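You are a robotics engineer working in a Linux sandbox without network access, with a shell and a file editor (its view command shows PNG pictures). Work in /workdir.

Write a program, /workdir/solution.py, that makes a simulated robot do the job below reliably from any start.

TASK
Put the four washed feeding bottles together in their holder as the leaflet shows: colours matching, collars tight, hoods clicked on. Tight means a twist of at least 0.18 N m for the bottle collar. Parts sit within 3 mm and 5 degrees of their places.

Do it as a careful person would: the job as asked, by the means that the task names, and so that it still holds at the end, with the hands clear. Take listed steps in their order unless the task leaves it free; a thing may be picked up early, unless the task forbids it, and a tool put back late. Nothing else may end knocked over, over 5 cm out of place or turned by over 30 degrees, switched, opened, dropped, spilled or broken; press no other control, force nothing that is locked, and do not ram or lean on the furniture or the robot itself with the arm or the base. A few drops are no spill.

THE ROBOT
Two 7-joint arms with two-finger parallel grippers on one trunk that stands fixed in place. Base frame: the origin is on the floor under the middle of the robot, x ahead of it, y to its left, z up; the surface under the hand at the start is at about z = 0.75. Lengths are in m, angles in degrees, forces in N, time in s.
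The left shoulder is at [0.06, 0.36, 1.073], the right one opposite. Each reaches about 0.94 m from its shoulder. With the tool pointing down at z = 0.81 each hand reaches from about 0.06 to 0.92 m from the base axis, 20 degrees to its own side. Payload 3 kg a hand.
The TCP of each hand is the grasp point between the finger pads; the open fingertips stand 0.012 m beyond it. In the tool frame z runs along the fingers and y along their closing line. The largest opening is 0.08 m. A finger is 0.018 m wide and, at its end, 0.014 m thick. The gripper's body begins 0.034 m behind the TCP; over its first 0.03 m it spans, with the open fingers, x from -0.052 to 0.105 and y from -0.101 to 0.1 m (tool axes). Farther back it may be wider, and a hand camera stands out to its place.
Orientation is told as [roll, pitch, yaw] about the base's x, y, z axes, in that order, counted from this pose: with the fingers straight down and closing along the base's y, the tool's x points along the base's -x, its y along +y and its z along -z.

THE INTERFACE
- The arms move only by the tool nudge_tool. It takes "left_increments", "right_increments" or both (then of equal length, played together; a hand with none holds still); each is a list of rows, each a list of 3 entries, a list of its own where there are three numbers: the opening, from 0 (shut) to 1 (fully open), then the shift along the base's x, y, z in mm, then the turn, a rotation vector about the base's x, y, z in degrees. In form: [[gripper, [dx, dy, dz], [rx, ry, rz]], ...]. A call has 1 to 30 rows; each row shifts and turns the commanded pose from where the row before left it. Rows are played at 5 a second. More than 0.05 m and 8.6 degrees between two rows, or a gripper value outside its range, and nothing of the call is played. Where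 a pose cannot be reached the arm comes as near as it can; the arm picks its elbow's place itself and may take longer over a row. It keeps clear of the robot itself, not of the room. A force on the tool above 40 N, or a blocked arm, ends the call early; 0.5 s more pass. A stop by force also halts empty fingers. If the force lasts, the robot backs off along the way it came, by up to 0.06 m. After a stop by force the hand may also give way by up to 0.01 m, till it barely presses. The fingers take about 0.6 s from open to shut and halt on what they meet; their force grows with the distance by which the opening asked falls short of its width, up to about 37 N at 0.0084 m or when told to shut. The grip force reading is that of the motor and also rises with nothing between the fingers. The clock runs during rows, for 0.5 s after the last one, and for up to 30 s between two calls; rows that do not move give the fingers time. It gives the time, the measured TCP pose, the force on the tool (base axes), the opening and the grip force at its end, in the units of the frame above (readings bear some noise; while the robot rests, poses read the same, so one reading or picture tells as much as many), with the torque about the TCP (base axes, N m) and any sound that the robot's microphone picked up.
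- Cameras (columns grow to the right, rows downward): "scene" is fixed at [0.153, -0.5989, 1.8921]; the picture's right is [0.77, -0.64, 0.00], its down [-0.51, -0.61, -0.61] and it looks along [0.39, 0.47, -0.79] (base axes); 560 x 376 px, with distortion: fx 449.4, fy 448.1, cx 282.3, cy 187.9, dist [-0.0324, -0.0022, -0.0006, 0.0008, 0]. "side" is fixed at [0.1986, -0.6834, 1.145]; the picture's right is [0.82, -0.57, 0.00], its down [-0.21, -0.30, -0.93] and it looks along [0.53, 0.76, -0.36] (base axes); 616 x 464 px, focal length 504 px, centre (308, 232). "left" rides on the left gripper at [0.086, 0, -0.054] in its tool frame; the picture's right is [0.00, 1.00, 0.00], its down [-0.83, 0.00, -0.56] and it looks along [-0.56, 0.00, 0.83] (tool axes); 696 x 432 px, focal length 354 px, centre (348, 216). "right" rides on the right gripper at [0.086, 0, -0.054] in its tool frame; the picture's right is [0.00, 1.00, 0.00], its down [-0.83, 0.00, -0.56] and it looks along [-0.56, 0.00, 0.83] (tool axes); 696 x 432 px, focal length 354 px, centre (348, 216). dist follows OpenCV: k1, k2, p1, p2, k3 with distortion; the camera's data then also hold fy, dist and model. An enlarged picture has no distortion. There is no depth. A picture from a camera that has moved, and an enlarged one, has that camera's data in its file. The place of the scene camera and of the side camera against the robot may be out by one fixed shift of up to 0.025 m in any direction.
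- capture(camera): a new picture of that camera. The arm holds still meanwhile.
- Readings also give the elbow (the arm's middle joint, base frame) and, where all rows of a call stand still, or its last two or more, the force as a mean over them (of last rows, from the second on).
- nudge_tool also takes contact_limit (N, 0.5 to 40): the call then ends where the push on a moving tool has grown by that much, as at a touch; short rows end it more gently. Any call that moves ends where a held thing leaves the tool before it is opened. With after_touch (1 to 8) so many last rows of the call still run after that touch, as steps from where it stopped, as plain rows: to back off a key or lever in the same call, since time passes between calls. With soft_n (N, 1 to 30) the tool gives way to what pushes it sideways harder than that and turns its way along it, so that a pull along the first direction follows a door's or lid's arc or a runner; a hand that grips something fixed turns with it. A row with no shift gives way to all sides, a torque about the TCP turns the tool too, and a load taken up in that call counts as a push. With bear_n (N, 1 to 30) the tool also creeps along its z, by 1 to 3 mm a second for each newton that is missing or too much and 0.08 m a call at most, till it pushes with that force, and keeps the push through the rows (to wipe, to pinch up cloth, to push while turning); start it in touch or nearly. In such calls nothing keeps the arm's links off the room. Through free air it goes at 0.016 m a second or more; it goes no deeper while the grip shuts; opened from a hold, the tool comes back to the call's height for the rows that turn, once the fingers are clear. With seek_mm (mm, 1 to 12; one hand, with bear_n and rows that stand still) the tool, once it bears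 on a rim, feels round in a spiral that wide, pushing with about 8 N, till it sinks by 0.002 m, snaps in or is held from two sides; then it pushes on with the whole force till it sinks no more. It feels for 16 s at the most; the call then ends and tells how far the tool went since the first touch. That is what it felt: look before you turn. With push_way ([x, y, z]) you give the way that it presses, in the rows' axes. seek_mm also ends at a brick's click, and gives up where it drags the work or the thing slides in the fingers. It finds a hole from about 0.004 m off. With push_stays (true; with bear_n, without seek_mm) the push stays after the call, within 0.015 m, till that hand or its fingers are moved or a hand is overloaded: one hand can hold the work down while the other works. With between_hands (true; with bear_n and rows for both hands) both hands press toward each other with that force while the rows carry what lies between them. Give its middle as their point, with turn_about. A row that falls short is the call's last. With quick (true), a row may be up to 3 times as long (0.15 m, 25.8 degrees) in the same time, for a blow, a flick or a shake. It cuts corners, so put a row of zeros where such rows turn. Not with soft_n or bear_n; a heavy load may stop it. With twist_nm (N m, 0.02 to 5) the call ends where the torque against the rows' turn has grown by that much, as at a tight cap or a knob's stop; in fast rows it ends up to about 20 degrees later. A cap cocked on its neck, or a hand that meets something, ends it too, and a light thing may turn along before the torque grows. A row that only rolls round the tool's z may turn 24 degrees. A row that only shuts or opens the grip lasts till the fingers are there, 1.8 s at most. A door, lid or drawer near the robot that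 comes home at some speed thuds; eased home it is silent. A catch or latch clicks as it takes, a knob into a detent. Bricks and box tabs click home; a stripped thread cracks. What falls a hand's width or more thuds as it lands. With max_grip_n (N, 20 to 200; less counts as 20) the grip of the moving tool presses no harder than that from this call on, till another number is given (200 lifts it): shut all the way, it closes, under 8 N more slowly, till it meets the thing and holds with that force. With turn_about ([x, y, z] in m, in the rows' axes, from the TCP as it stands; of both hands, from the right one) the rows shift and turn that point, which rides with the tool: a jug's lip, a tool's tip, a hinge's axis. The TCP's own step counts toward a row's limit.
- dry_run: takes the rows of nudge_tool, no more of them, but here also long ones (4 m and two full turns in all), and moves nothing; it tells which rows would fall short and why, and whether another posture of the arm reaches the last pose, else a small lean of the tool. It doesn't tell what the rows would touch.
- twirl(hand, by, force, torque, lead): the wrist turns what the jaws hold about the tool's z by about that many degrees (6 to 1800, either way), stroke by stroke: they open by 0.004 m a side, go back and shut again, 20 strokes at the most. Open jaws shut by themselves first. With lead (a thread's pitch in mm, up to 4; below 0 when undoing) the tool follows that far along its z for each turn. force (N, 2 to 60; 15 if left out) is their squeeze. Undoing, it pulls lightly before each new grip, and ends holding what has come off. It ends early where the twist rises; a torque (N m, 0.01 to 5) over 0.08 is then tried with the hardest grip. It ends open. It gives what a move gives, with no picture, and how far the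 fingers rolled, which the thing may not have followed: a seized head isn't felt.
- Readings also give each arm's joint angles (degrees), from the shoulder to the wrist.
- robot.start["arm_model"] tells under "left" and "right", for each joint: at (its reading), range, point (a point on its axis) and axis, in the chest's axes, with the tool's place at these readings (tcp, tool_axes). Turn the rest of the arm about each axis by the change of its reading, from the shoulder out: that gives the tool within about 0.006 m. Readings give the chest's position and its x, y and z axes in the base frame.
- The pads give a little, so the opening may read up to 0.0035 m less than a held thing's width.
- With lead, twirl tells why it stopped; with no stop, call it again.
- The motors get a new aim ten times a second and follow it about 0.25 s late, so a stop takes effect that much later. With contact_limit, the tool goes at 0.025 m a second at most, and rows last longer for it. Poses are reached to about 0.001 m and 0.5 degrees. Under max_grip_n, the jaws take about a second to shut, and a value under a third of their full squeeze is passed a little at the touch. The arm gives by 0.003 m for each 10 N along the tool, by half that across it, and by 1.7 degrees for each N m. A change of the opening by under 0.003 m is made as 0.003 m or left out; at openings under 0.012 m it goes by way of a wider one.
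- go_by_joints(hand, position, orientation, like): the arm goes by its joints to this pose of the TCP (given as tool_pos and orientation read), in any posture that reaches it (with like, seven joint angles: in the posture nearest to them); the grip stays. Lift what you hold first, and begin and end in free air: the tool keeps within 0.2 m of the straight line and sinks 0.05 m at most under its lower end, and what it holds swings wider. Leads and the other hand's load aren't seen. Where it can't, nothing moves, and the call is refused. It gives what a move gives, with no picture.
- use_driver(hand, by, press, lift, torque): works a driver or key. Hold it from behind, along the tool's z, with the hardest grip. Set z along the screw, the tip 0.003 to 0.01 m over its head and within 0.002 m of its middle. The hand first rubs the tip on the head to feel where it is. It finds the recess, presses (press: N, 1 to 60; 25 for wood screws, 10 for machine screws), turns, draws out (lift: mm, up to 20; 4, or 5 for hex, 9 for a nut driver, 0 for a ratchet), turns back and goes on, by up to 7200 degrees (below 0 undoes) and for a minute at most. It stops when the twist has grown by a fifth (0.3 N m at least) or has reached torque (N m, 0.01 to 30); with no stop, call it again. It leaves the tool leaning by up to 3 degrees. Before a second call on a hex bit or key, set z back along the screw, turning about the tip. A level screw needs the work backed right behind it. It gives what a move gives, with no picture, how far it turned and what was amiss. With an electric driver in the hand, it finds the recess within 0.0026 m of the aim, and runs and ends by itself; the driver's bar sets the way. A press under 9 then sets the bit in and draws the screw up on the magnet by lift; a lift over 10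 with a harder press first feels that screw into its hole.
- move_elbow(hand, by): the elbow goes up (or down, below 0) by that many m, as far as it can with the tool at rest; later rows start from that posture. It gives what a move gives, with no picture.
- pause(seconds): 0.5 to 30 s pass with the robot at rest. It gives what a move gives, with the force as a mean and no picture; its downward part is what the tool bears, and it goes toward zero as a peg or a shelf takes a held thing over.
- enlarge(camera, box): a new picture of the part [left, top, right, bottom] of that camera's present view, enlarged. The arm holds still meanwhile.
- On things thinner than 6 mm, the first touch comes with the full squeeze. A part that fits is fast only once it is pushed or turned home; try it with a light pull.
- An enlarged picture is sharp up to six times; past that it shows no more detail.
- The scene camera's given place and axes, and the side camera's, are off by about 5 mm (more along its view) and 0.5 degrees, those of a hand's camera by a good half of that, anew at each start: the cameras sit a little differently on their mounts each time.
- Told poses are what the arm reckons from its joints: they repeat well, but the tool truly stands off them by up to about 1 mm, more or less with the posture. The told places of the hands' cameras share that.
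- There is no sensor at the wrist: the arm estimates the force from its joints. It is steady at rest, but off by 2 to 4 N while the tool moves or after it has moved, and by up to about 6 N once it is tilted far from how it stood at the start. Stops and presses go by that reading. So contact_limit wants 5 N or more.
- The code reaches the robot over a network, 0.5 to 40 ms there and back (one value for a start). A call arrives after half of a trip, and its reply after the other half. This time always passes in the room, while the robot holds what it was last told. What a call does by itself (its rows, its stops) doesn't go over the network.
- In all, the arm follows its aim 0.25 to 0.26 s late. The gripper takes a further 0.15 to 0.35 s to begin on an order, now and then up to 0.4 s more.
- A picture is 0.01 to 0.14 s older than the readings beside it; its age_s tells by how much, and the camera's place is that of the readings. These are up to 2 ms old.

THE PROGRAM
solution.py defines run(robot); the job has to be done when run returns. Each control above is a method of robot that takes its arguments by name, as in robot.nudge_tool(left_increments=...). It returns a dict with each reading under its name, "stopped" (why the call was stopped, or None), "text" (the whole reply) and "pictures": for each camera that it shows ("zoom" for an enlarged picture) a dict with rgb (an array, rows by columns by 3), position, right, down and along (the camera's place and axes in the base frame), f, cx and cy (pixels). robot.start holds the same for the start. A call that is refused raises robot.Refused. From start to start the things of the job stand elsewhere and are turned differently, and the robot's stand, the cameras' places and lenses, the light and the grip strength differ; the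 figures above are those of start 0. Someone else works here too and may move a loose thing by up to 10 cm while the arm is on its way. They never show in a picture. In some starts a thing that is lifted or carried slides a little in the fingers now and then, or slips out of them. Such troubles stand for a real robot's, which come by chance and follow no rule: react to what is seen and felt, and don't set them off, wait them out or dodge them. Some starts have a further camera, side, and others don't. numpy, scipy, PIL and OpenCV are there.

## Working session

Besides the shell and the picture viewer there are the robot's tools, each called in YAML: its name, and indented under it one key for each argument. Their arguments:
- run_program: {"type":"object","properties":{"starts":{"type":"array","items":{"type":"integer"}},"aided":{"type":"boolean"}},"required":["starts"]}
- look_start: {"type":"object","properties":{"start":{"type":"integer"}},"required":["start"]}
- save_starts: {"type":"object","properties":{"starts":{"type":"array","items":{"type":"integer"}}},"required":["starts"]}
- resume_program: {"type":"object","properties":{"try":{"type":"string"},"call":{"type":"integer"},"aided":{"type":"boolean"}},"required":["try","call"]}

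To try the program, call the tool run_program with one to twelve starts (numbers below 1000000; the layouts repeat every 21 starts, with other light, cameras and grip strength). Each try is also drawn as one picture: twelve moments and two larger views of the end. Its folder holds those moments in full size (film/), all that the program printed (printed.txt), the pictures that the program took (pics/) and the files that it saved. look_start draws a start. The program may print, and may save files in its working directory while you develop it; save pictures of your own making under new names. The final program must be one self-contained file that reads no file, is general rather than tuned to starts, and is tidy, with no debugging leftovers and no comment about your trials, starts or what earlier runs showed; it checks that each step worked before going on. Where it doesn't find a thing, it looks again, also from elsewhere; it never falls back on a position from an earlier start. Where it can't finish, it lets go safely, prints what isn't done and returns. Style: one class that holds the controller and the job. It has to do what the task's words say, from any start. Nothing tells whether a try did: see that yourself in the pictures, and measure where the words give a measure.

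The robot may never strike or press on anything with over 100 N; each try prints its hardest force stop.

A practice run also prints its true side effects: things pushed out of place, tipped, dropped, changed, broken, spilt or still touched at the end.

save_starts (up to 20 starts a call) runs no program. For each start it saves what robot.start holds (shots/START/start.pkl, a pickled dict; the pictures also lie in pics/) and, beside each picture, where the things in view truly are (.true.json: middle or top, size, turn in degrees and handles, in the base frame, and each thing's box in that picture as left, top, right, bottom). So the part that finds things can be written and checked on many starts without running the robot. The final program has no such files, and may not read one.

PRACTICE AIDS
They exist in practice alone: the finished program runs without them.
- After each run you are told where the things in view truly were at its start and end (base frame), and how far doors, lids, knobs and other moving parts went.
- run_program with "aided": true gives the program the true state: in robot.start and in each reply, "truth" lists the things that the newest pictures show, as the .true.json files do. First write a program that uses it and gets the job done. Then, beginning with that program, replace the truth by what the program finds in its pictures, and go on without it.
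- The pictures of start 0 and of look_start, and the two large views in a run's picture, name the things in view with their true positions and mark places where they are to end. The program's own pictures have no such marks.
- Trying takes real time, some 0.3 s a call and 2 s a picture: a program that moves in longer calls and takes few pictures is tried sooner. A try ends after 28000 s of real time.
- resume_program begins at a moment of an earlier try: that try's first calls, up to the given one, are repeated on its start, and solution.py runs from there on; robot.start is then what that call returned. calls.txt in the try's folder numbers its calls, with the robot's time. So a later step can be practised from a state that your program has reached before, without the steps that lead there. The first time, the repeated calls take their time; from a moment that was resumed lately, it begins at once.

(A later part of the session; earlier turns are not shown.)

View /tmp/m2.png

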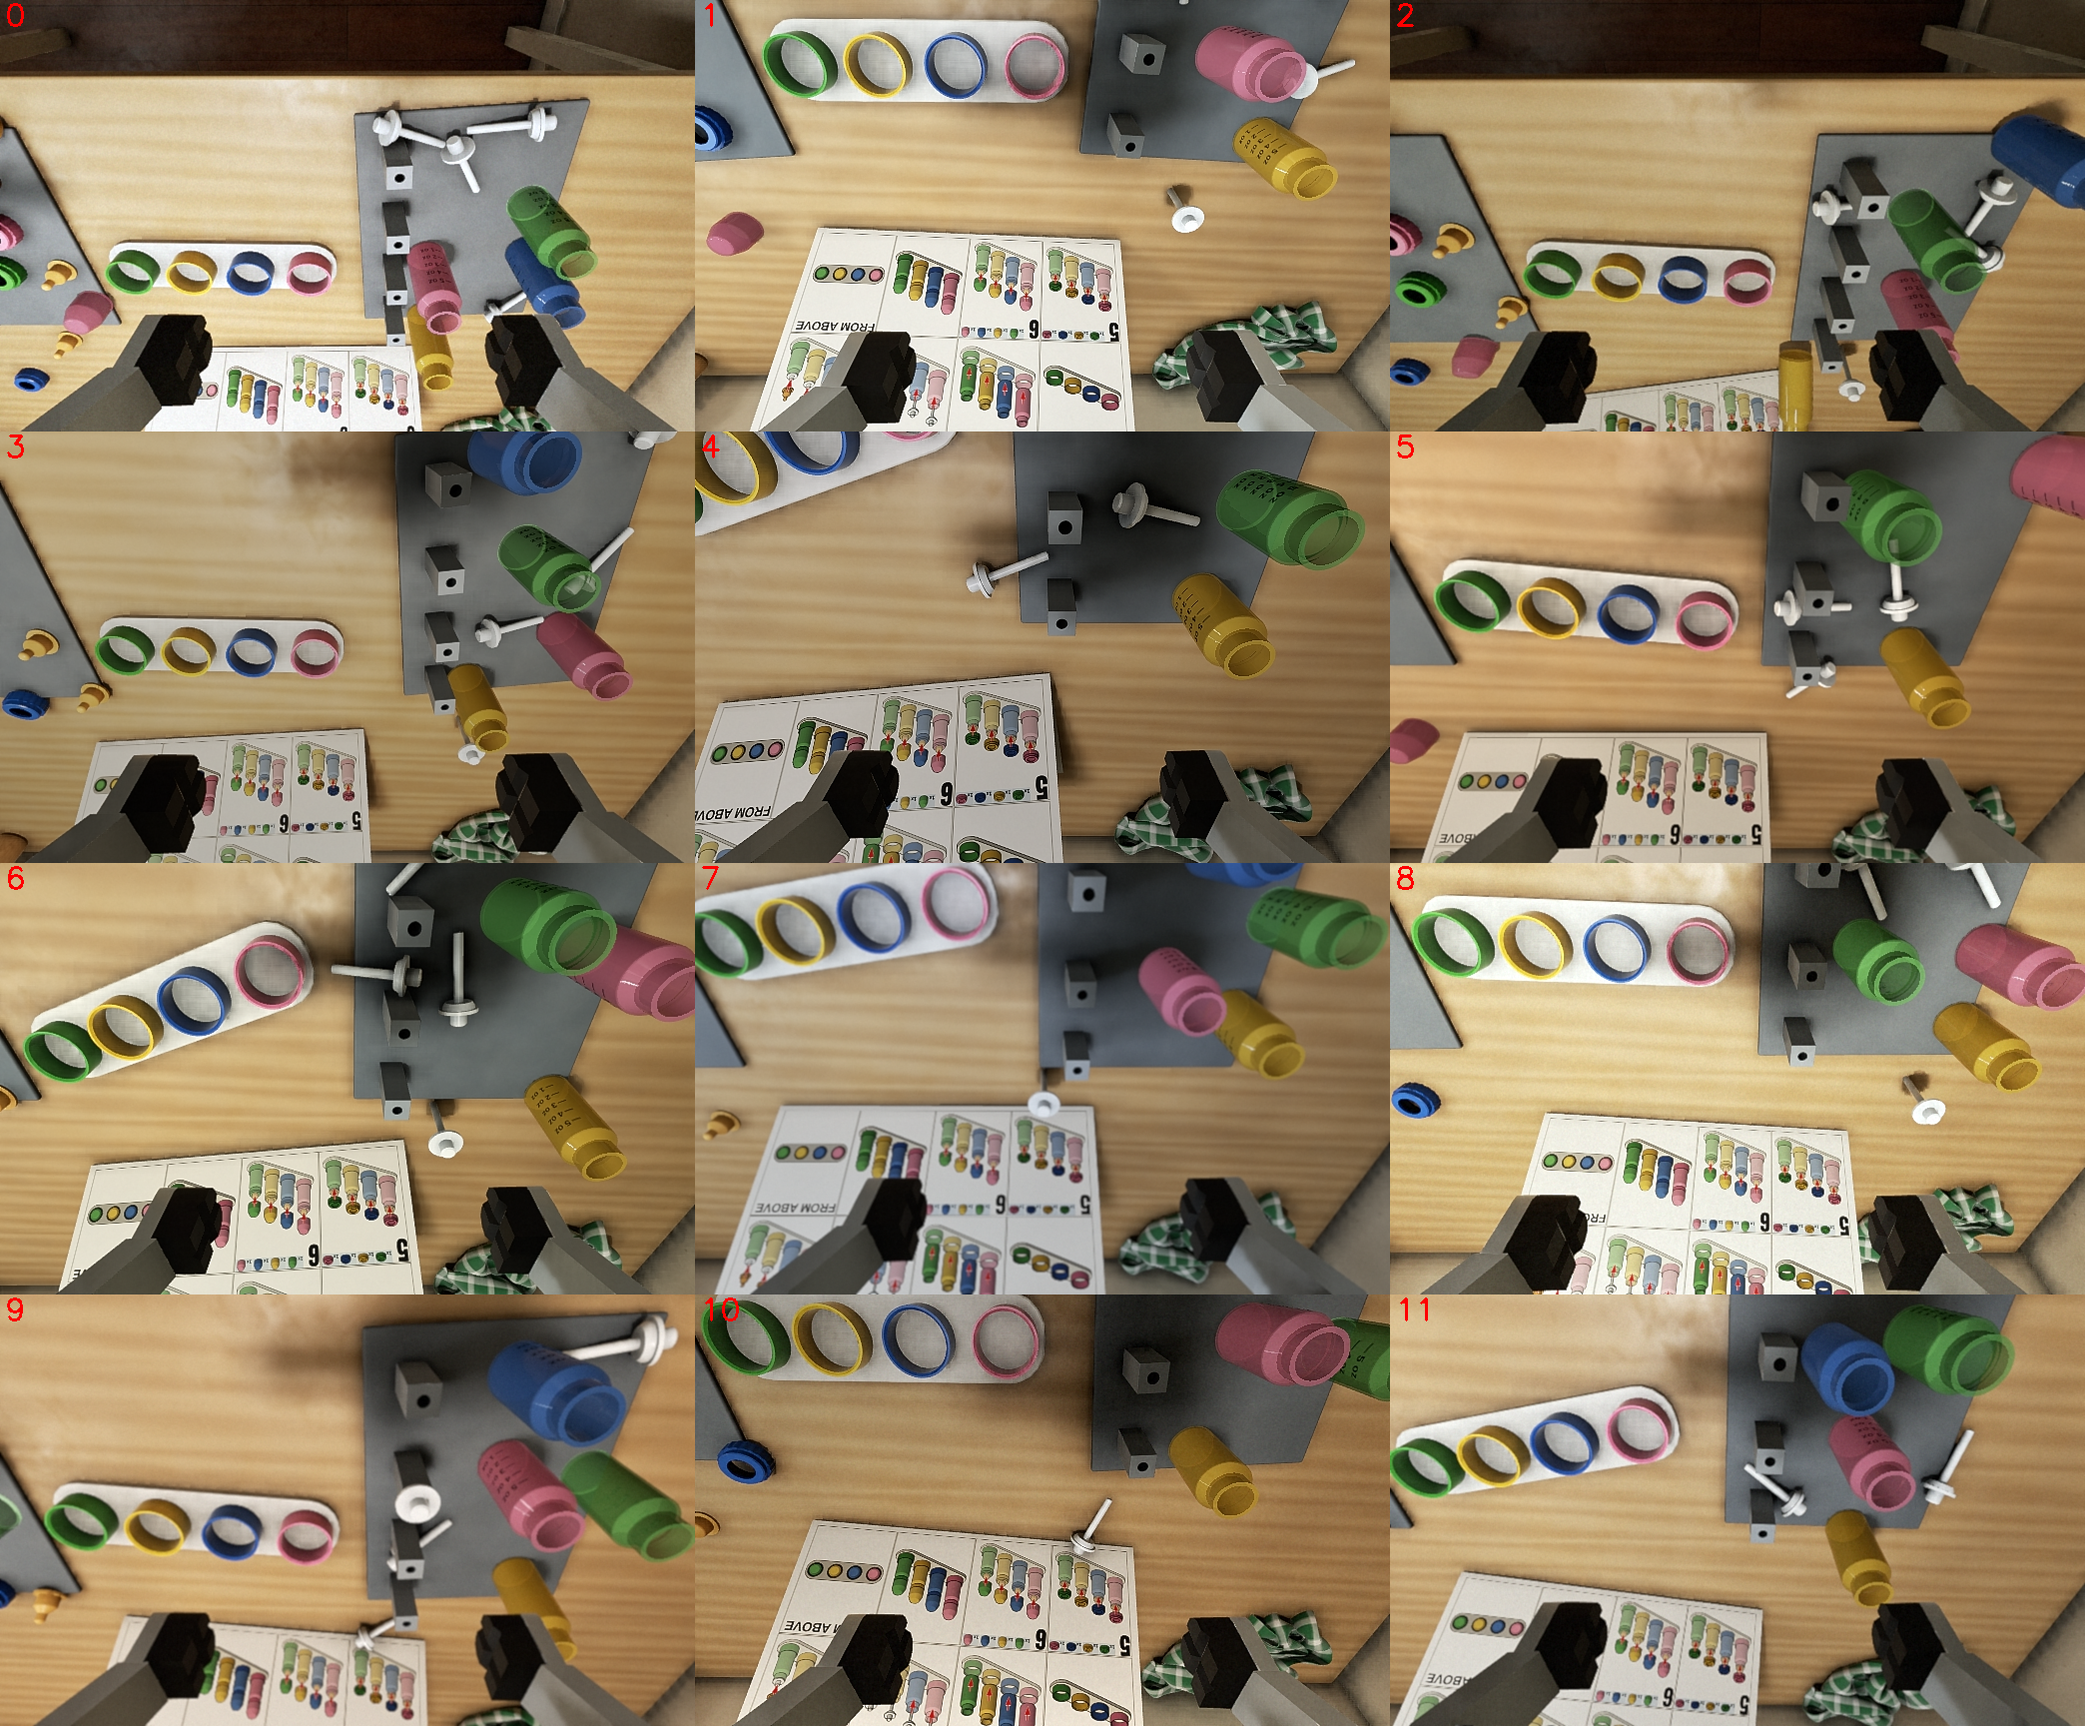

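View /tmp/m3.png

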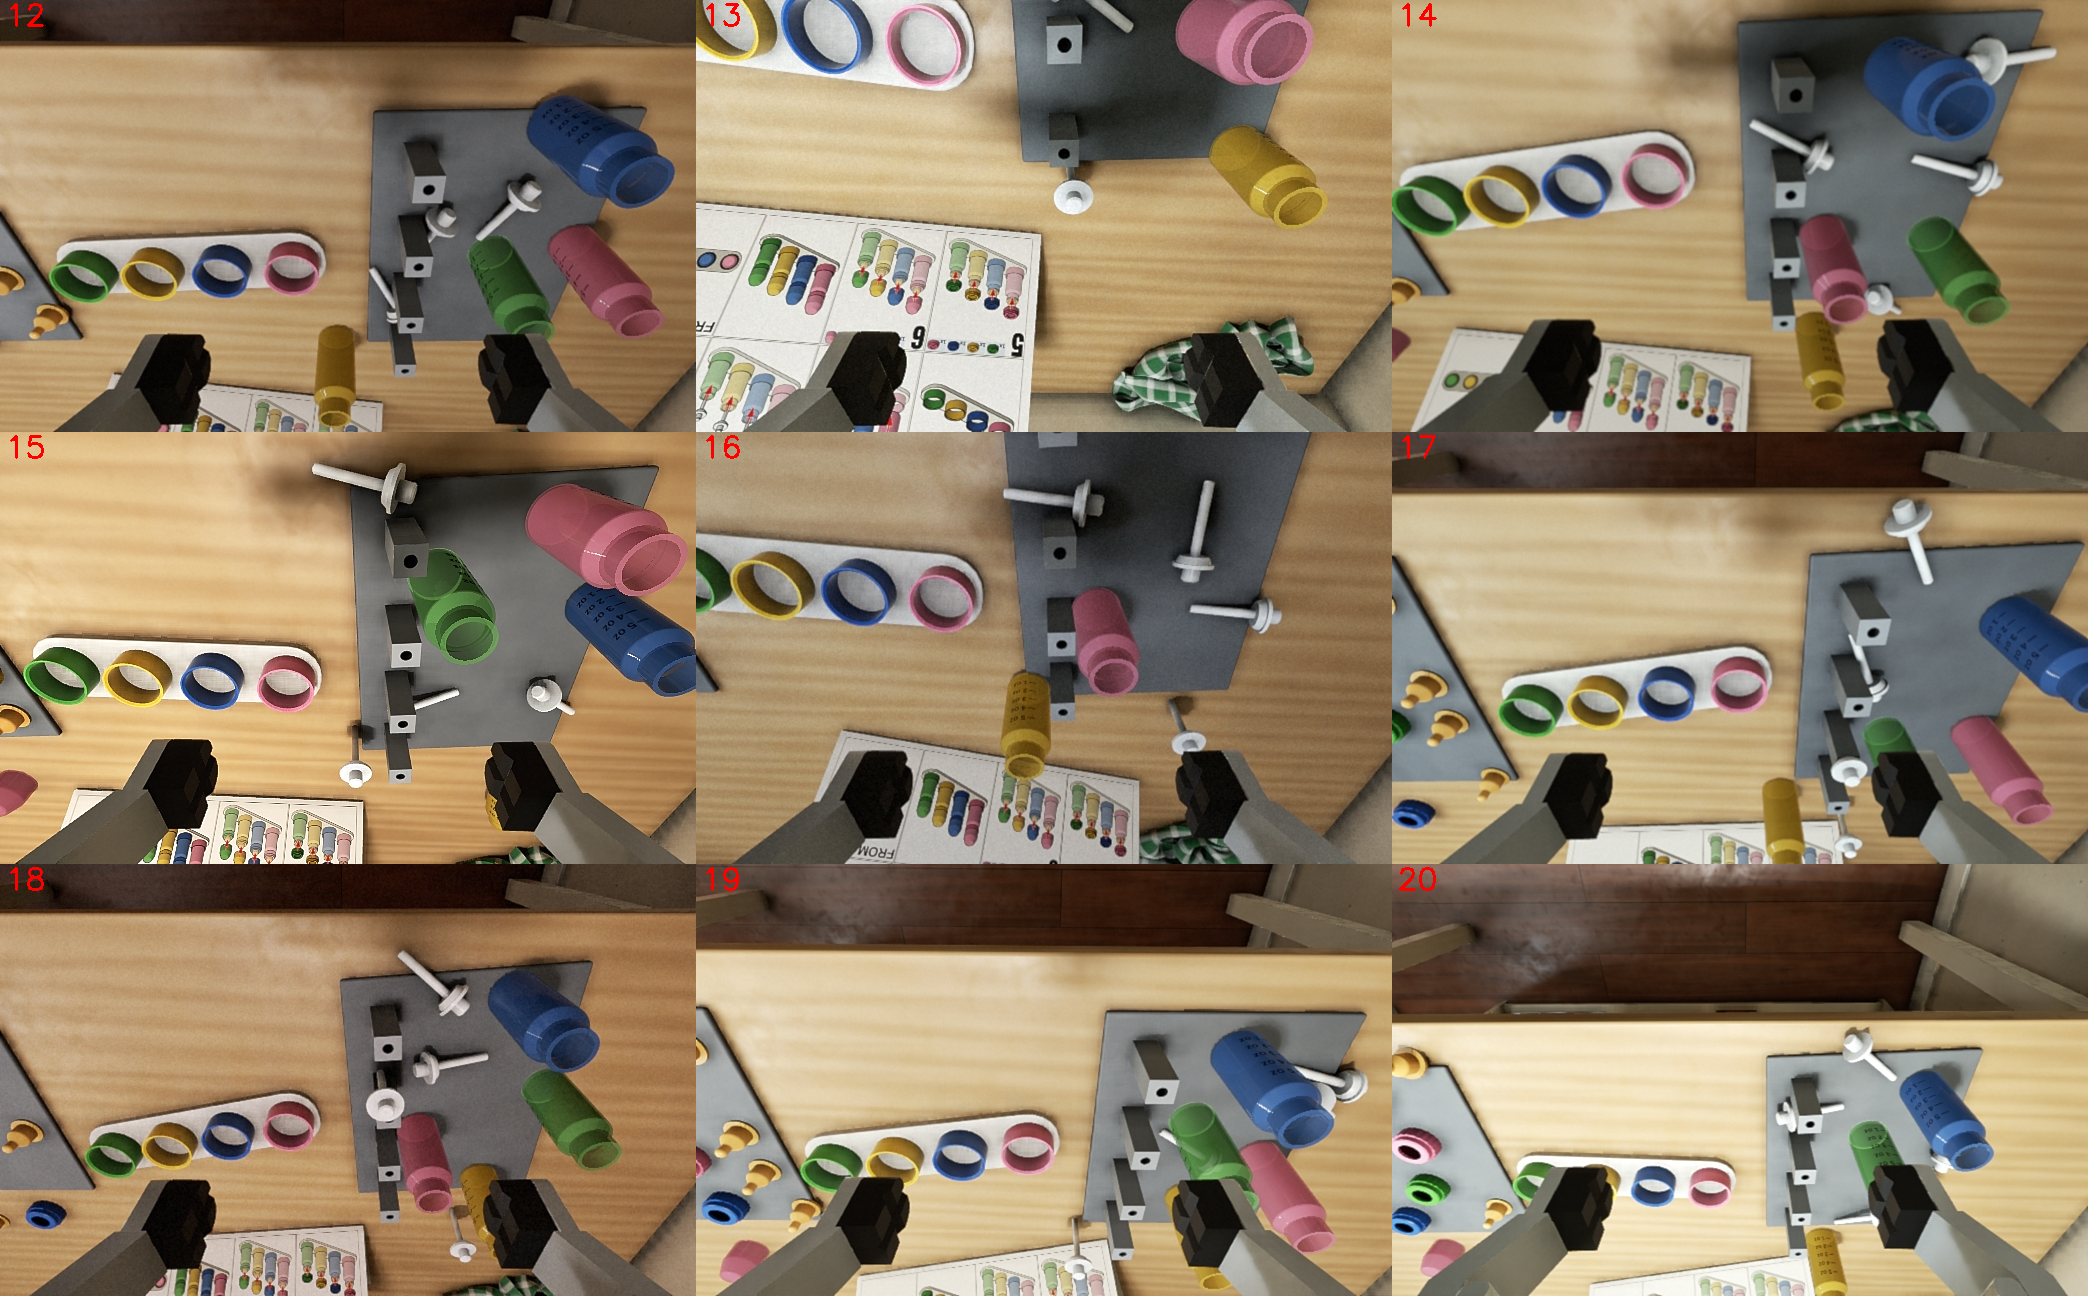

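```bash
cd /workdir; cat > solution.py <<'E'
import numpy as np, pickle
def run(robot):
    print(robot.start.keys())
    for t in robot.start.get('truth',[]): print(t)
    print([a for a in dir(robot) if not a.startswith('_')])
    # move right hand out of the way, left over leaflet
    r=robot.nudge_tool(right_increments=[[1,[-10,-25,5],[0,0,0]]]*10,left_increments=[[1,[20,-15,3],[0,0,0]]]*10)
    print(r['text']); print(r.keys(), r['pictures'].keys())
    r=robot.nudge_tool(left_increments=[[1,[0,0,0],[0,-2,0]]]*10)
    print(r['text'])
    r=robot.capture(camera='left')
    print(r['text'])
    r=robot.enlarge(camera='left',box=[174,108,522,324])
    print(r['text'],{k:v for k,v in r['pictures']['zoom'].items() if k!='rgb'},r['pictures']['zoom']['rgb'].shape)
    r=robot.enlarge(camera='side',box=[270,80,460,245])
    print(r['text'],{k:v for k,v in r['pictures']['zoom'].items() if k!='rgb'},r['pictures']['zoom']['rgb'].shape)
    r=robot.enlarge(camera='side',box=[90,130,280,245])
    r=robot.enlarge(camera='side',box=[210,230,410,380])
E
```

```text
(no output)
```

run_program:
  starts: [0]
  aided: true

```text
start 0: the program ran to its end; ended at 5 s after 7 calls; force stops 0; side effects: none; picture: runs/003_start0/film.png
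truly, at the start (base frame, m): bottle holder middle [0.67, 0.135, 0.767], turned -91.0 degrees; feeding bottle middle [0.649, 0.405, 0.814], turned -91.0 degrees; vent tube middle [0.478, 0.368, 0.77], turned -18.0 degrees; rubber teat middle [0.533, -0.115, 0.777], turned -67.0 degrees; feeding bottle middle [0.641, 0.533, 0.814], turned 18.0 degrees; vent tube middle [0.469, 0.466, 0.77], turned -167.0 degrees; rubber teat middle [0.466, -0.079, 0.774], turned -61.0 degrees; feeding bottle middle [0.763, 0.415, 0.814], turned 48.0 degrees; vent tube middle [0.514, 0.43, 0.77], turned -55.0 degrees; rubber teat middle [0.675, -0.088, 0.777], turned -90.0 degrees; feeding bottle middle [0.567, 0.517, 0.814], turned -90.0 degrees; vent tube middle [0.73, 0.535, 0.77], turned 35.0 degrees; rubber teat middle [0.835, -0.153, 0.769], turned -93.0 degrees; bottle collar middle [0.605, -0.134, 0.768], turned 13.0 degrees; bottle hood middle [0.741, -0.071, 0.781], turned 103.0 degrees; bottle collar middle [0.943, -0.267, 0.76], turned -126.0 degrees
truly, at the end (base frame, m): bottle holder middle [0.67, 0.135, 0.767], turned -91.0 degrees; feeding bottle middle [0.649, 0.405, 0.814], turned -91.0 degrees; vent tube middle [0.478, 0.368, 0.77], turned -18.0 degrees; rubber teat middle [0.533, -0.115, 0.777], turned -67.0 degrees; feeding bottle middle [0.641, 0.533, 0.814], turned 18.0 degrees; vent tube middle [0.469, 0.466, 0.77], turned -167.0 degrees; rubber teat middle [0.466, -0.079, 0.774], turned -61.0 degrees; feeding bottle middle [0.763, 0.415, 0.814], turned 48.0 degrees; vent tube middle [0.514, 0.43, 0.77], turned -55.0 degrees; rubber teat middle [0.675, -0.088, 0.777], turned -90.0 degrees; feeding bottle middle [0.567, 0.517, 0.814], turned -90.0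 degrees; vent tube middle [0.73, 0.535, 0.77], turned 35.0 degrees; rubber teat middle [0.835, -0.153, 0.769], turned -93.0 degrees; bottle collar middle [0.605, -0.134, 0.768], turned 13.0 degrees; bottle hood middle [0.741, -0.071, 0.781], turned 103.0 degrees; bottle collar middle [0.943, -0.267, 0.76], turned -126.0 degrees
e: 0.0
left_joint angles: [8.6, 8.8, 12.2, 104.3, -2.0, 67.3, 21.5]
left_elbow: [0.1839, 0.324, 1.3729]
right_tool_pos: [0.463, -0.3536, 1.0683]
right_orientation: [0.1, -0.1, 0.2]
right_force: [-2.0, 1.1, -1.3]
right_torque: [-0.18, -0.22, 0.05]
right_gripper_width: 0.08
right_grasp_force: 0.2
right_joint angles: [9.3, -25.4, -8.0, 144.9, -3.8, 60.2, 3.8]
right_elbow: [0.0012, -0.3811, 1.3939]
left joints allow a turn about the tool's z of: [230.0, -100.0]
right joints allow a turn about the tool's z of: [170.0, -260.0]
chest position: [0.0, 0.0002, 1.0729]
chest axes: [[1.0, -0.0001, 0.0], [0.0001, 1.0, -0.0002], [0.0, 0.0002, 1.0]]
dict_keys(['stopped', 'text', 'clock', 'left_tool_pos', 'left_orientation', 'left_force', 'left_torque', 'left_gripper_width', 'left_grasp_force', 'left_joint angles', 'left_elbow', 'right_tool_pos', 'right_orientation', 'right_force', 'right_torque', 'right_gripper_width', 'right_grasp_force', 'right_joint angles', 'right_elbow', "left joints allow a turn about the tool's z of", "right joints allow a turn about the tool's z of", 'chest position', 'chest axes', 'truth', 'pictures']) dict_keys([])
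clock: 5.1
left_tool_pos: [0.6255, 0.1535, 1.0931]
left_orientation: [-0.1, -20.1, 0.2]
left_force: [0.0, -1.4, 1.9]
left_torque: [0.18, 0.0, 0.03]
left_gripper_width: 0.08
left_grasp_force: 0.0
left_joint angles: [9.2, -0.2, 12.1, 121.4, -10.9, 40.5, 28.7]
left_elbow: [0.1361, 0.33, 1.3889]
right_tool_pos: [0.4638, -0.3537, 1.0682]
right_orientation: [0.0, -0.1, 0.1]
right_force: [-2.5, 0.5, -2.1]
right_torque: [-0.14, -0.29, 0.07]
right_gripper_width: 0.08
right_grasp_force: 0.0
right_joint angles: [9.3, -25.3, -7.9, 144.8, -3.9, 60.3, 4.0]
right_elbow: [0.002, -0.381, 1.3939]
left joints allow a turn about the tool's z of: [230.0, -90.0]
chest position: [0.0001, 0.0, 1.0729]
chest axes: [[1.0, 0.0, -0.0001], [0.0, 1.0, 0.0], [0.0001, 0.0, 1.0]]
taken
2.00 times; it has an f, cx and cy of its own {'position': array([0.5267, 0.1528, 1.1132]), 'right': array([-3.9e-03,  1.0e+00, -9.0e-04]), 'down': array([0.5836, 0.0031, 0.812 ]), 'along': array([ 0.812 ,  0.0025, -0.5836]), 'f': 707.3, 'cx': 348.0, 'cy': 216.0, 'age_s': 0.03} (432, 696, 3)
2.81 times; it has an f, cx and cy of its own {'position': array([ 0.1986, -0.6834,  1.145 ]), 'right': array([ 0.8202, -0.5721,  0.    ]), 'down': array([-0.2075, -0.2975, -0.9319]), 'along': array([ 0.5331,  0.7643, -0.3627]), 'f': 1418.3, 'cx': 147.7, 'cy': 427.4, 'age_s': 0.087} (464, 616, 3)
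```

```bash
cd /workdir; ls runs/003_start0 runs/003_start0/*/; head -c 3500 runs/003_start0/printed.txt; cat runs/003_start0/calls.txt; cd runs/003_start0/pics; python3 -c "
import cv2,glob,numpy as np
fs=sorted(glob.glob('*.png'));print(fs)
"
```

```text
runs/003_start0:
calls.txt
film
film.png
pics
printed.txt
solution.py

runs/003_start0/film/:
00_0s.png
01_0s.png
02_0s.png
03_5s.png
04_5s.png
05_5s.png
06_5s.png
07_5s.png
08_5s.png
09_5s.png
10_5s.png
11_5s.png

runs/003_start0/pics/:
000_left.json
000_left.png
000_right.json
000_right.png
000_scene.json
000_scene.png
000_side.json
000_side.png
004_left.json
004_left.png
005_zoom.json
005_zoom.png
006_zoom.json
006_zoom.png
007_zoom.json
007_zoom.png
008_zoom.json
008_zoom.png
dict_keys(['stopped', 'text', 'clock', 'left_tool_pos', 'left_orientation', 'left_force', 'left_torque', 'left_gripper_width', 'left_grasp_force', 'left_joint angles', 'left_elbow', 'right_tool_pos', 'right_orientation', 'right_force', 'right_torque', 'right_gripper_width', 'right_grasp_force', 'right_joint angles', 'right_elbow', 'chest position', 'chest axes', 'truth', 'pictures', 'arm_model'])
{'name': 'bottle holder', 'centre': [0.67, 0.135, 0.767], 'size': [0.306, 0.08, 0.034], 'yaw': -91.0, 'tilt': 0, 'foot_top_z': [0.75, 0.784]}
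{'name': 'feeding bottle', 'centre': [0.649, 0.405, 0.814], 'size': [0.05, 0.05, 0.112], 'yaw': -91.0, 'tilt': 0, 'foot_top_z': [0.758, 0.87]}
{'name': 'vent tube', 'centre': [0.478, 0.368, 0.77], 'size': [0.035, 0.035, 0.082], 'yaw': -18.0, 'tilt': 78, 'foot_top_z': [0.741, 0.798]}
{'name': 'rubber teat', 'centre': [0.533, -0.115, 0.777], 'size': [0.036, 0.036, 0.038], 'yaw': -67.0, 'tilt': 0, 'foot_top_z': [0.758, 0.795]}
{'name': 'feeding bottle', 'centre': [0.641, 0.533, 0.814], 'size': [0.05, 0.05, 0.112], 'yaw': 18.0, 'tilt': 0, 'foot_top_z': [0.758, 0.87]}
{'name': 'vent tube', 'centre': [0.469, 0.466, 0.77], 'size': [0.035, 0.035, 0.082], 'yaw': -167.0, 'tilt': 78, 'foot_top_z': [0.741, 0.798]}
{'name': 'rubber teat', 'centre': [0.466, -0.079, 0.774], 'size': [0.036, 0.036, 0.038], 'yaw': -61.0, 'tilt': 24, 'foot_top_z': [0.747, 0.801]}
{'name': 'feeding bottle', 'centre': [0.763, 0.415, 0.814], 'size': [0.05, 0.05, 0.112], 'yaw': 48.0, 'tilt': 0, 'foot_top_z': [0.758, 0.87]}
{'name': 'vent tube', 'centre': [0.514, 0.43, 0.77], 'size': [0.035, 0.035, 0.082], 'yaw': -55.0, 'tilt': 78, 'foot_top_z': [0.741, 0.798]}
{'name': 'rubber teat', 'centre': [0.675, -0.088, 0.777], 'size': [0.036, 0.036, 0.038], 'yaw': -90.0, 'tilt': 0, 'foot_top_z': [0.758, 0.795]}
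{'name': 'feeding bottle', 'centre': [0.567, 0.517, 0.814], 'size': [0.05, 0.05, 0.112], 'yaw': -90.0, 'tilt': 0, 'foot_top_z': [0.758, 0.87]}
{'name': 'vent tube', 'centre': [0.73, 0.535, 0.77], 'size': [0.035, 0.035, 0.082], 'yaw': 35.0, 'tilt': 78, 'foot_top_z': [0.741, 0.798]}
{'name': 'rubber teat', 'centre': [0.835, -0.153, 0.769], 'size': [0.036, 0.036, 0.038], 'yaw': -93.0, 'tilt': 0, 'foot_top_z': [0.75, 0.787]}
{'name': 'bottle collar', 'centre': [0.605, -0.134, 0.768], 'size': [0.05, 0.05, 0.02], 'yaw': 13.0, 'tilt': 0, 'foot_top_z': [0.758, 0.778]}
{'name': 'bottle hood', 'centre': [0.741, -0.071, 0.781], 'size': [0.05, 0.05, 0.047], 'yaw': 103.0, 'tilt': 0, 'foot_top_z': [0.758, 0.805]}
{'name': 'bottle collar', 'centre': [0.943, -0.267, 0.76], 'size': [0.05, 0.05, 0.02], 'yaw': -126.0, 'tilt': 0, 'foot_top_z': [0.75, 0.77]}
['Refused', 'start']
clock: 2.5
left_tool_pos: [0.6256, 0.1537, 1.0922]
left_orientation: [0.1, 0.2, 0.1]
left_force: [-1.2, -0.3, 0.6]
left_torque: [0.1, -0.13, -0.08]
left_gripper_width: 0.08
left_grasp_force: 0.0
left_joint angles: [8.6, 8.8, 12.2, 104.3, -2.0, 67.3, 21.5]
left_elbow: [0.1839, 0.324, 1.3729]
right_tool_pos: [0.463, -0.3536, 1.0683]
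right_orientation: [0.1, -0.1, 0.2]
right_force: [-2.0, 1.1, -1.3]
right_torque: [-0.18, -0.22, 0.05]
right_gripper_width: 0.08
right_grasp_force: 0.2
right_joint angles: [9.3, -25.4, -8.0, 144.9, -3.8, 60.2, 3.8]
right_elbow: [0.0012, -0.3811, 1.3939]
left joints allow a turn about the tool's z of: [230.0, -100.0]
right joints allow a turn about the tool's z of: [170.0, -260.0]
chest position: [0.0, 0.0002, 1.0729]
chest axes: [[1.0, -0.0001, 0.0], [0.0001, 1.0, -0.1 2.5 s nudge_tool
2 5.1 s nudge_tool
3 5.1 s capture
4 5.1 s enlarge
5 5.1 s enlarge
6 5.2 s enlarge
7 5.2 s enlarge
['000_left.png', '000_right.png', '000_scene.png', '000_side.png', '004_left.png', '005_zoom.png', '006_zoom.png', '007_zoom.png', '008_zoom.png']
```

```bash
cd /workdir/runs/003_start0/pics; python3 -c "
import cv2,numpy as np
a=[cv2.imread(f) for f in ['004_left.png','006_zoom.png','007_zoom.png','008_zoom.png']]
a[0]=a[0][::-1,::-1]
H=464;W=696
b=[cv2.copyMakeBorder(x,0,H-x.shape[0],0,W-x.shape[1],0) for x in a]
M=np.vstack([np.hstack(b[:2]),np.hstack(b[2:])])
cv2.imwrite('/tmp/m.png',cv2.resize(M,None,fx=1.4,fy=1.4,interpolation=cv2.INTER_CUBIC))
"
```

```text
(no output)
```

View /tmp/m.png

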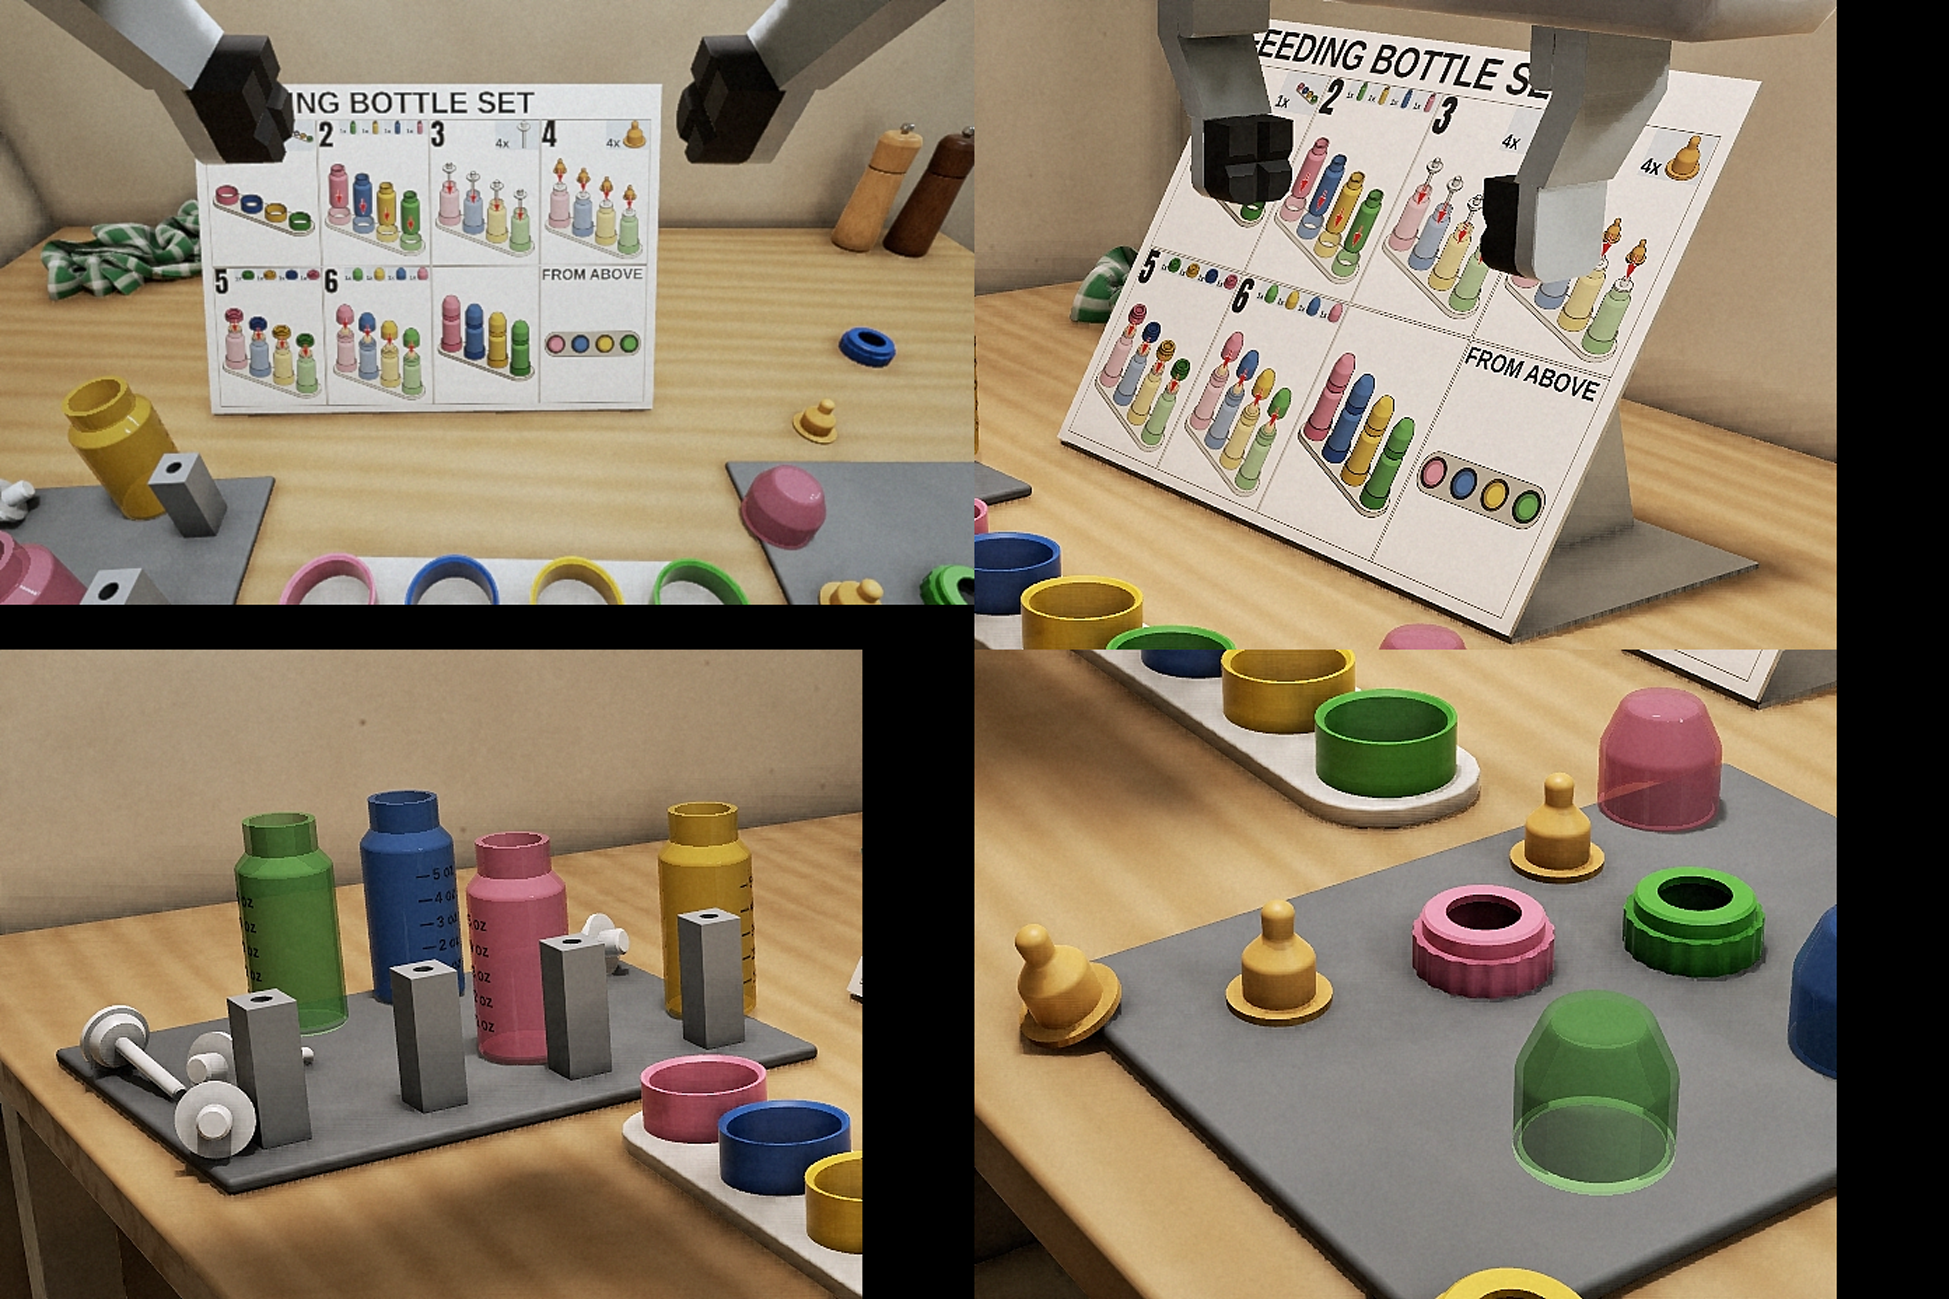

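save_starts:
  starts: [21,23,36,42,1010]

```text
shots/21: start.pkl, pics/000_scene.true.json, pics/000_right.true.json, pics/000_left.true.json, pics/000_side.true.json
shots/23: start.pkl, pics/000_scene.true.json, pics/000_right.true.json, pics/000_left.true.json, pics/000_side.true.json
shots/36: start.pkl, pics/000_scene.true.json, pics/000_right.true.json, pics/000_left.true.json, pics/000_side.true.json
shots/42: start.pkl, pics/000_scene.true.json, pics/000_right.true.json, pics/000_left.true.json, pics/000_side.true.json
shots/1010: start.pkl, pics/000_scene.true.json, pics/000_right.true.json, pics/000_left.true.json, pics/000_side.true.json
```

```bash
cd /workdir; cat > dev/truth.py <<'E'
import json,glob,pickle,numpy as np
def truth(s):
    T={}
    for f in glob.glob(f'/workdir/shots/{s}/pics/*.true.json'):
        for t in json.load(open(f))['things']:
            T[(t['name'],tuple(t['centre']))]=t
    return [T[k] for k in sorted(T)]
def load(s): return pickle.load(open(f'/workdir/shots/{s}/start.pkl','rb'))
E
cd dev; python3 - <<'E'
from truth import *
from scipy.spatial.transform import Rotation as Ro
for a,b in [(0,21),(0,42),(2,23),(15,36),(1010%21,1010)]:
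    print(a,b,[t['centre'] for t in truth(a)]==[t['centre'] for t in truth(b)], load(a)['left_tool_pos'],load(b)['left_tool_pos'],list(load(b)['pictures']),load(b)['pictures']['left']['f'],load(b)['pictures']['scene']['position'])
L=np.array([.06,.36]);Rr=np.array([.06,-.36])
for s in range(21):
    T=truth(s); out=[]
    for t in T:
        c=np.array(t['centre'][:2])
        if t['name']=='bottle holder':
            u=np.array([np.cos(np.radians(t['yaw'])),np.sin(np.radians(t['yaw']))])
            rs=[c+u*0.075*(i-1.5) for i in range(4)]
            out.append('rings L'+str([round(float(np.linalg.norm(r-L)),2) for r in rs])+' R'+str([round(float(np.linalg.norm(r-Rr)),2) for r in rs]))
        else:
            d=min(np.linalg.norm(c-L),np.linalg.norm(c-Rr))
            if d>0.78: out.append(f"{t['name'].split()[1]} {d:.3f}")
    d=load(s); p=d['pictures']['left']; R=Ro.from_euler('xyz',d['left_orientation'],degrees=True).as_matrix()@np.diag([-1,1,-1])
    print(s,out,np.round(R.T@(p['position']-d['left_tool_pos']),4),np.round(R.T@p['along'],3))
E
```

```text
0 21 True [0.4259, 0.3036, 1.063] [0.5375, 0.2889, 1.0894] ['scene', 'right', 'left', 'side'] 353.6 [0.8965 0.6808 1.6717]
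0 42 False [0.4259, 0.3036, 1.063] [0.5041, 0.231, 1.0739] ['scene', 'right', 'left', 'side'] 353.6 [ 0.9202 -0.5208  1.6114]
2 23 True [0.483, 0.2315, 1.0333] [0.5504, 0.3022, 1.1007] ['scene', 'right', 'left', 'side'] 353.6 [ 0.7284 -0.7227  1.4303]
15 36 False [0.5089, 0.3194, 1.005] [0.5876, 0.357, 1.0564] ['scene', 'right', 'left', 'side'] 353.6 [ 1.0034 -0.4548  1.6149]
2 1010 False [0.483, 0.2315, 1.0333] [0.4364, 0.3077, 1.0716] ['scene', 'right', 'left', 'side'] 353.6 [ 1.0609 -0.4358  1.6166]
0 ['collar 0.888', 'rings L[0.62, 0.64, 0.66, 0.7] R[0.86, 0.81, 0.76, 0.72]', 'teat 0.802'] [ 0.0853 -0.0003 -0.0532] [-0.563  0.001  0.827]
1 ['rings L[0.61, 0.64, 0.67, 0.71] R[0.76, 0.71, 0.67, 0.63]', 'hood 0.782'] [ 0.087  -0.0011 -0.0531] [-0.562  0.     0.827]
2 ['collar 0.860', 'rings L[0.66, 0.67, 0.69, 0.72] R[0.89, 0.83, 0.78, 0.74]', 'hood 0.821', 'bottle 0.846', 'tube 0.809'] [ 0.0868 -0.0012 -0.0531] [-0.563  0.001  0.826]
3 ['rings L[0.64, 0.66, 0.7, 0.74] R[0.78, 0.74, 0.69, 0.66]'] [ 0.0864 -0.0007 -0.0534] [-0.562  0.     0.827]
4 ['rings L[0.49, 0.55, 0.61, 0.67] R[0.66, 0.62, 0.59, 0.57]'] [ 0.0873  0.0002 -0.0531] [-0.563 -0.     0.826]
5 ['rings L[0.59, 0.61, 0.63, 0.67] R[0.79, 0.74, 0.68, 0.64]'] [ 0.0855  0.0004 -0.0532] [-0.562  0.002  0.827]
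6 ['rings L[0.56, 0.62, 0.68, 0.74] R[0.66, 0.63, 0.62, 0.61]'] [ 0.0861  0.0007 -0.0533] [-0.562  0.001  0.827]
7 ['rings L[0.59, 0.64, 0.68, 0.74] R[0.74, 0.7, 0.67, 0.64]', 'hood 0.858', 'teat 0.837'] [ 0.0867 -0.0013 -0.0528] [-0.562  0.001  0.827]
8 ['rings L[0.62, 0.65, 0.69, 0.74] R[0.72, 0.67, 0.63, 0.6]'] [ 0.085   0.0003 -0.0531] [-0.562 -0.002  0.827]
9 ['rings L[0.73, 0.76, 0.79, 0.82] R[0.82, 0.77, 0.73, 0.7]', 'teat 0.803', 'tube 0.863'] [ 0.0848  0.0002 -0.053 ] [-0.562  0.001  0.828]
10 ['rings L[0.57, 0.6, 0.63, 0.67] R[0.78, 0.73, 0.68, 0.64]', 'teat 0.783'] [ 0.0871  0.0006 -0.0535] [-0.562 -0.002  0.827]
11 ['rings L[0.62, 0.67, 0.72, 0.78] R[0.72, 0.69, 0.66, 0.64]', 'hood 0.810'] [ 0.0855  0.0015 -0.0531] [-0.563  0.001  0.827]
12 ['rings L[0.61, 0.64, 0.67, 0.71] R[0.81, 0.76, 0.72, 0.68]'] [ 0.0858 -0.0016 -0.0532] [-0.562  0.002  0.827]
13 ['rings L[0.63, 0.66, 0.69, 0.73] R[0.73, 0.68, 0.63, 0.59]', 'teat 0.853'] [ 0.0871 -0.     -0.0535] [-0.563  0.     0.827]
14 ['rings L[0.65, 0.68, 0.73, 0.78] R[0.78, 0.75, 0.72, 0.69]', 'hood 0.878', 'bottle 0.847', 'teat 0.784', 'tube 0.792'] [ 0.085  -0.0001 -0.053 ] [-0.562 -0.001  0.827]
15 ['rings L[0.62, 0.64, 0.66, 0.69] R[0.86, 0.81, 0.76, 0.72]', 'hood 0.841', 'bottle 0.829'] [ 0.0856  0.0004 -0.0536] [-0.563 -0.     0.826]
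16 ['rings L[0.58, 0.6, 0.63, 0.67] R[0.78, 0.72, 0.67, 0.62]', 'teat 0.824'] [ 0.0852 -0.0005 -0.0534] [-0.561  0.001  0.828]
17 ['collar 0.863', 'rings L[0.62, 0.66, 0.7, 0.74] R[0.82, 0.78, 0.75, 0.72]', 'bottle 0.819', 'teat 0.805', 'tube 0.840'] [ 0.0863  0.0007 -0.0531] [-0.563 -0.001  0.826]
18 ['collar 0.856', 'rings L[0.67, 0.71, 0.75, 0.8] R[0.85, 0.82, 0.79, 0.77]', 'teat 0.866', 'tube 0.840'] [ 0.0853  0.0003 -0.0534] [-0.562  0.001  0.827]
19 ['rings L[0.7, 0.75, 0.8, 0.86] R[0.74, 0.71, 0.69, 0.68]', 'hood 0.871', 'tube 0.828'] [ 0.0856 -0.001  -0.0532] [-0.562  0.001  0.827]
20 ['collar 0.800', 'rings L[0.72, 0.73, 0.75, 0.78] R[0.92, 0.87, 0.83, 0.79]', 'hood 0.897', 'bottle 0.863', 'teat 0.812', 'teat 0.817', 'tube 0.791'] [ 0.0873 -0.0006 -0.0531] [-0.563  0.     0.826]
```

```bash
cd /workdir; cat > dev/xlib.py <<'E'
import numpy as np, pickle, cv2, time
from scipy.spatial.transform import Rotation as Ro
R0=np.diag([-1.,1,-1])
def rpy(r,p,y): return Ro.from_euler('xyz',[r,p,y],degrees=True).as_matrix()@R0
def rot(ax,deg): 
    ax=np.array(ax,float); return Ro.from_rotvec(ax/np.linalg.norm(ax)*np.radians(deg)).as_matrix()
class X:
    def __init__(s,robot):
        s.r=robot; s.st=robot.start; s.g={h:min(1,s.st[h+'_gripper_width']/.08) for h in('left','right')}; s.log=[]
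    def call(s,name,**k):
        r=getattr(s.r,name)(**k)
        if 'clock' in r: s.st=r
        return r
    def pose(s,h): return np.array(s.st[h+'_tool_pos']),rpy(*s.st[h+'_orientation'])
    def show(s,h,tag=''):
        r=s.st
        extra=[l for l in r['text'].split('\n') if not l.startswith(('left','right','chest','clock'))]
        print(tag,r['clock'],h,r[h+'_tool_pos'],r[h+'_orientation'],'F',r[h+'_force'],'T',r[h+'_torque'],'w',r[h+'_gripper_width'],r[h+'_grasp_force'],r['stopped'] or '',extra or '')
    def rows(s,h,p,R,step=.04,ang=7):
        p0,Rc=s.pose(h)
        if R is None: R=Rc
        d=np.array(p)-p0; rv=Ro.from_matrix(R@Rc.T).as_rotvec(degrees=True)
        n=max(1,int(np.ceil(max(np.linalg.norm(d)/step,np.linalg.norm(rv)/ang))))
        return [[s.g[h],list(d*1000/n),list(rv/n)]]*n
    def move(s,h,p,R=None,g=None,step=.04,ang=7,fine=False,**k):
        if g is not None: s.g[h]=g
        rows=s.rows(h,p,R,step,ang)
        for i in range(0,len(rows),30):
            r=s.call('nudge_tool',**{h+'_increments':rows[i:i+30]},**k)
            if r['stopped']: print('STOP',r['stopped']); return r
        if fine:
            s.call('nudge_tool',**{h+'_increments':[[s.g[h],[0,0,0],[0,0,0]]]*2})
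            r=s.call('nudge_tool',**{h+'_increments':s.rows(h,p,R)+[[s.g[h],[0,0,0],[0,0,0]]]})
        return r
    def rel(s,h,d,**k): return s.move(h,s.pose(h)[0]+np.array(d),**k)
    def grip(s,h,g,**k):
        s.g[h]=g
        return s.call('nudge_tool',**{h+'_increments':[[g,[0,0,0],[0,0,0]]]*3},**k)
    def pic(s,cam,tag='',box=None):
        r=s.r.capture(camera=cam) if box is None else s.r.enlarge(camera=cam,box=list(box))
        p=dict(list(r['pictures'].values())[0]); p['tag']=tag; p['cam']=cam; p['truth']=r.get('truth')
        p['state']={k:v for k,v in s.st.items() if k not in('pictures','text','truth')}
        s.log.append(p); return p
    def zoom(s,cam,pt,z,tag='',ref=None):
        if cam in('left','right'):
            p,R=s.pose(cam); c=p+R@[.086,0,-.054]; M=np.array([[0,1,0],[-.826,0,-.563],[-.563,0,.826]])@R.T; f,cx,cy=353.6,348,216
        else:
            q=ref; c=q['position']; M=np.array([q['right'],q['down'],q['along']]); f,cx,cy=q['f'],q['cx'],q['cy']
        v=M@(np.array(pt)-c); u=v[:2]/v[2]*f+[cx,cy]
        w,h=cx/z,cy/z
        u=np.clip(u,[w,h],[2*cx-w,2*cy-h])
        return s.pic(cam,tag,[int(u[0]-w),int(u[1]-h),int(u[0]+w),int(u[1]+h)])
    def truth(s,name=None):
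        r=s.r.capture(camera='scene')
        T=[t for t in r['truth'] if name is None or name in t['name']]
        return T
    def save(s): pickle.dump(s.log,open('log.pkl','wb'))
def run(robot):
    x=X(robot)
    try: main(x)
    finally: x.save()
E
cat > dev/e1.py <<'E'
def look(x,h,pt,R,d,tag,z=None):
    # put the camera's axis on pt at distance d
    al=R@[-.563,0,.826]; c=np.array(pt)-al*d
    x.move(h,c-R@[.086,0,-.054],R); x.call('pause',seconds=.5); x.show(h,tag)
    x.pic(h,tag)
    if z: x.zoom(h,pt,z,tag+'z')
def main(x):
    side=x.pic('side')
    x.move('right',[.5,-.35,.95],rpy(0,0,0))
    x.zoom('side',[.5,-.35,.97],4,'fing',side)
    x.move('right',[.5,-.35,.95],rpy(0,0,55)); x.call('pause',seconds=.5)
    x.zoom('side',[.5,-.35,.97],3,'fing',side)
    x.move('right',[.5,-.35,.95],rpy(0,0,-42)); x.call('pause',seconds=.5)
    x.zoom('side',[.5,-.35,.97],3,'fing',side)
    x.move('right',[.5,-.35,.95],rpy(0,0,0))
    x.zoom('right',[.5,-.31,.95],3,'pad')
    look(x,'right',[.533,-.115,.777],rpy(0,0,0),.2,'teat',5)
    look(x,'right',[.605,-.134,.768],rpy(0,0,0),.2,'collar',4)
    look(x,'right',[.741,-.071,.781],rpy(0,0,0),.2,'hood',3.5)
    look(x,'right',[.668,.02,.77],rpy(0,0,0),.2,'ring',3)
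    look(x,'right',[.668,.02,.77],rpy(0,30,0),.2,'ring',3)
    x.move('right',[.5,-.35,1.0],rpy(0,0,0))
    look(x,'left',[.469,.466,.77],rpy(0,10,0),.24,'tube',3)
    look(x,'left',[.649,.405,.83],rpy(0,0,0),.24,'bottle',2.4)
    look(x,'left',[.67,.2,.77],rpy(0,0,0),.3,'holder')
E
cat dev/xlib.py dev/e1.py > solution.py
```

```text
(no output)
```

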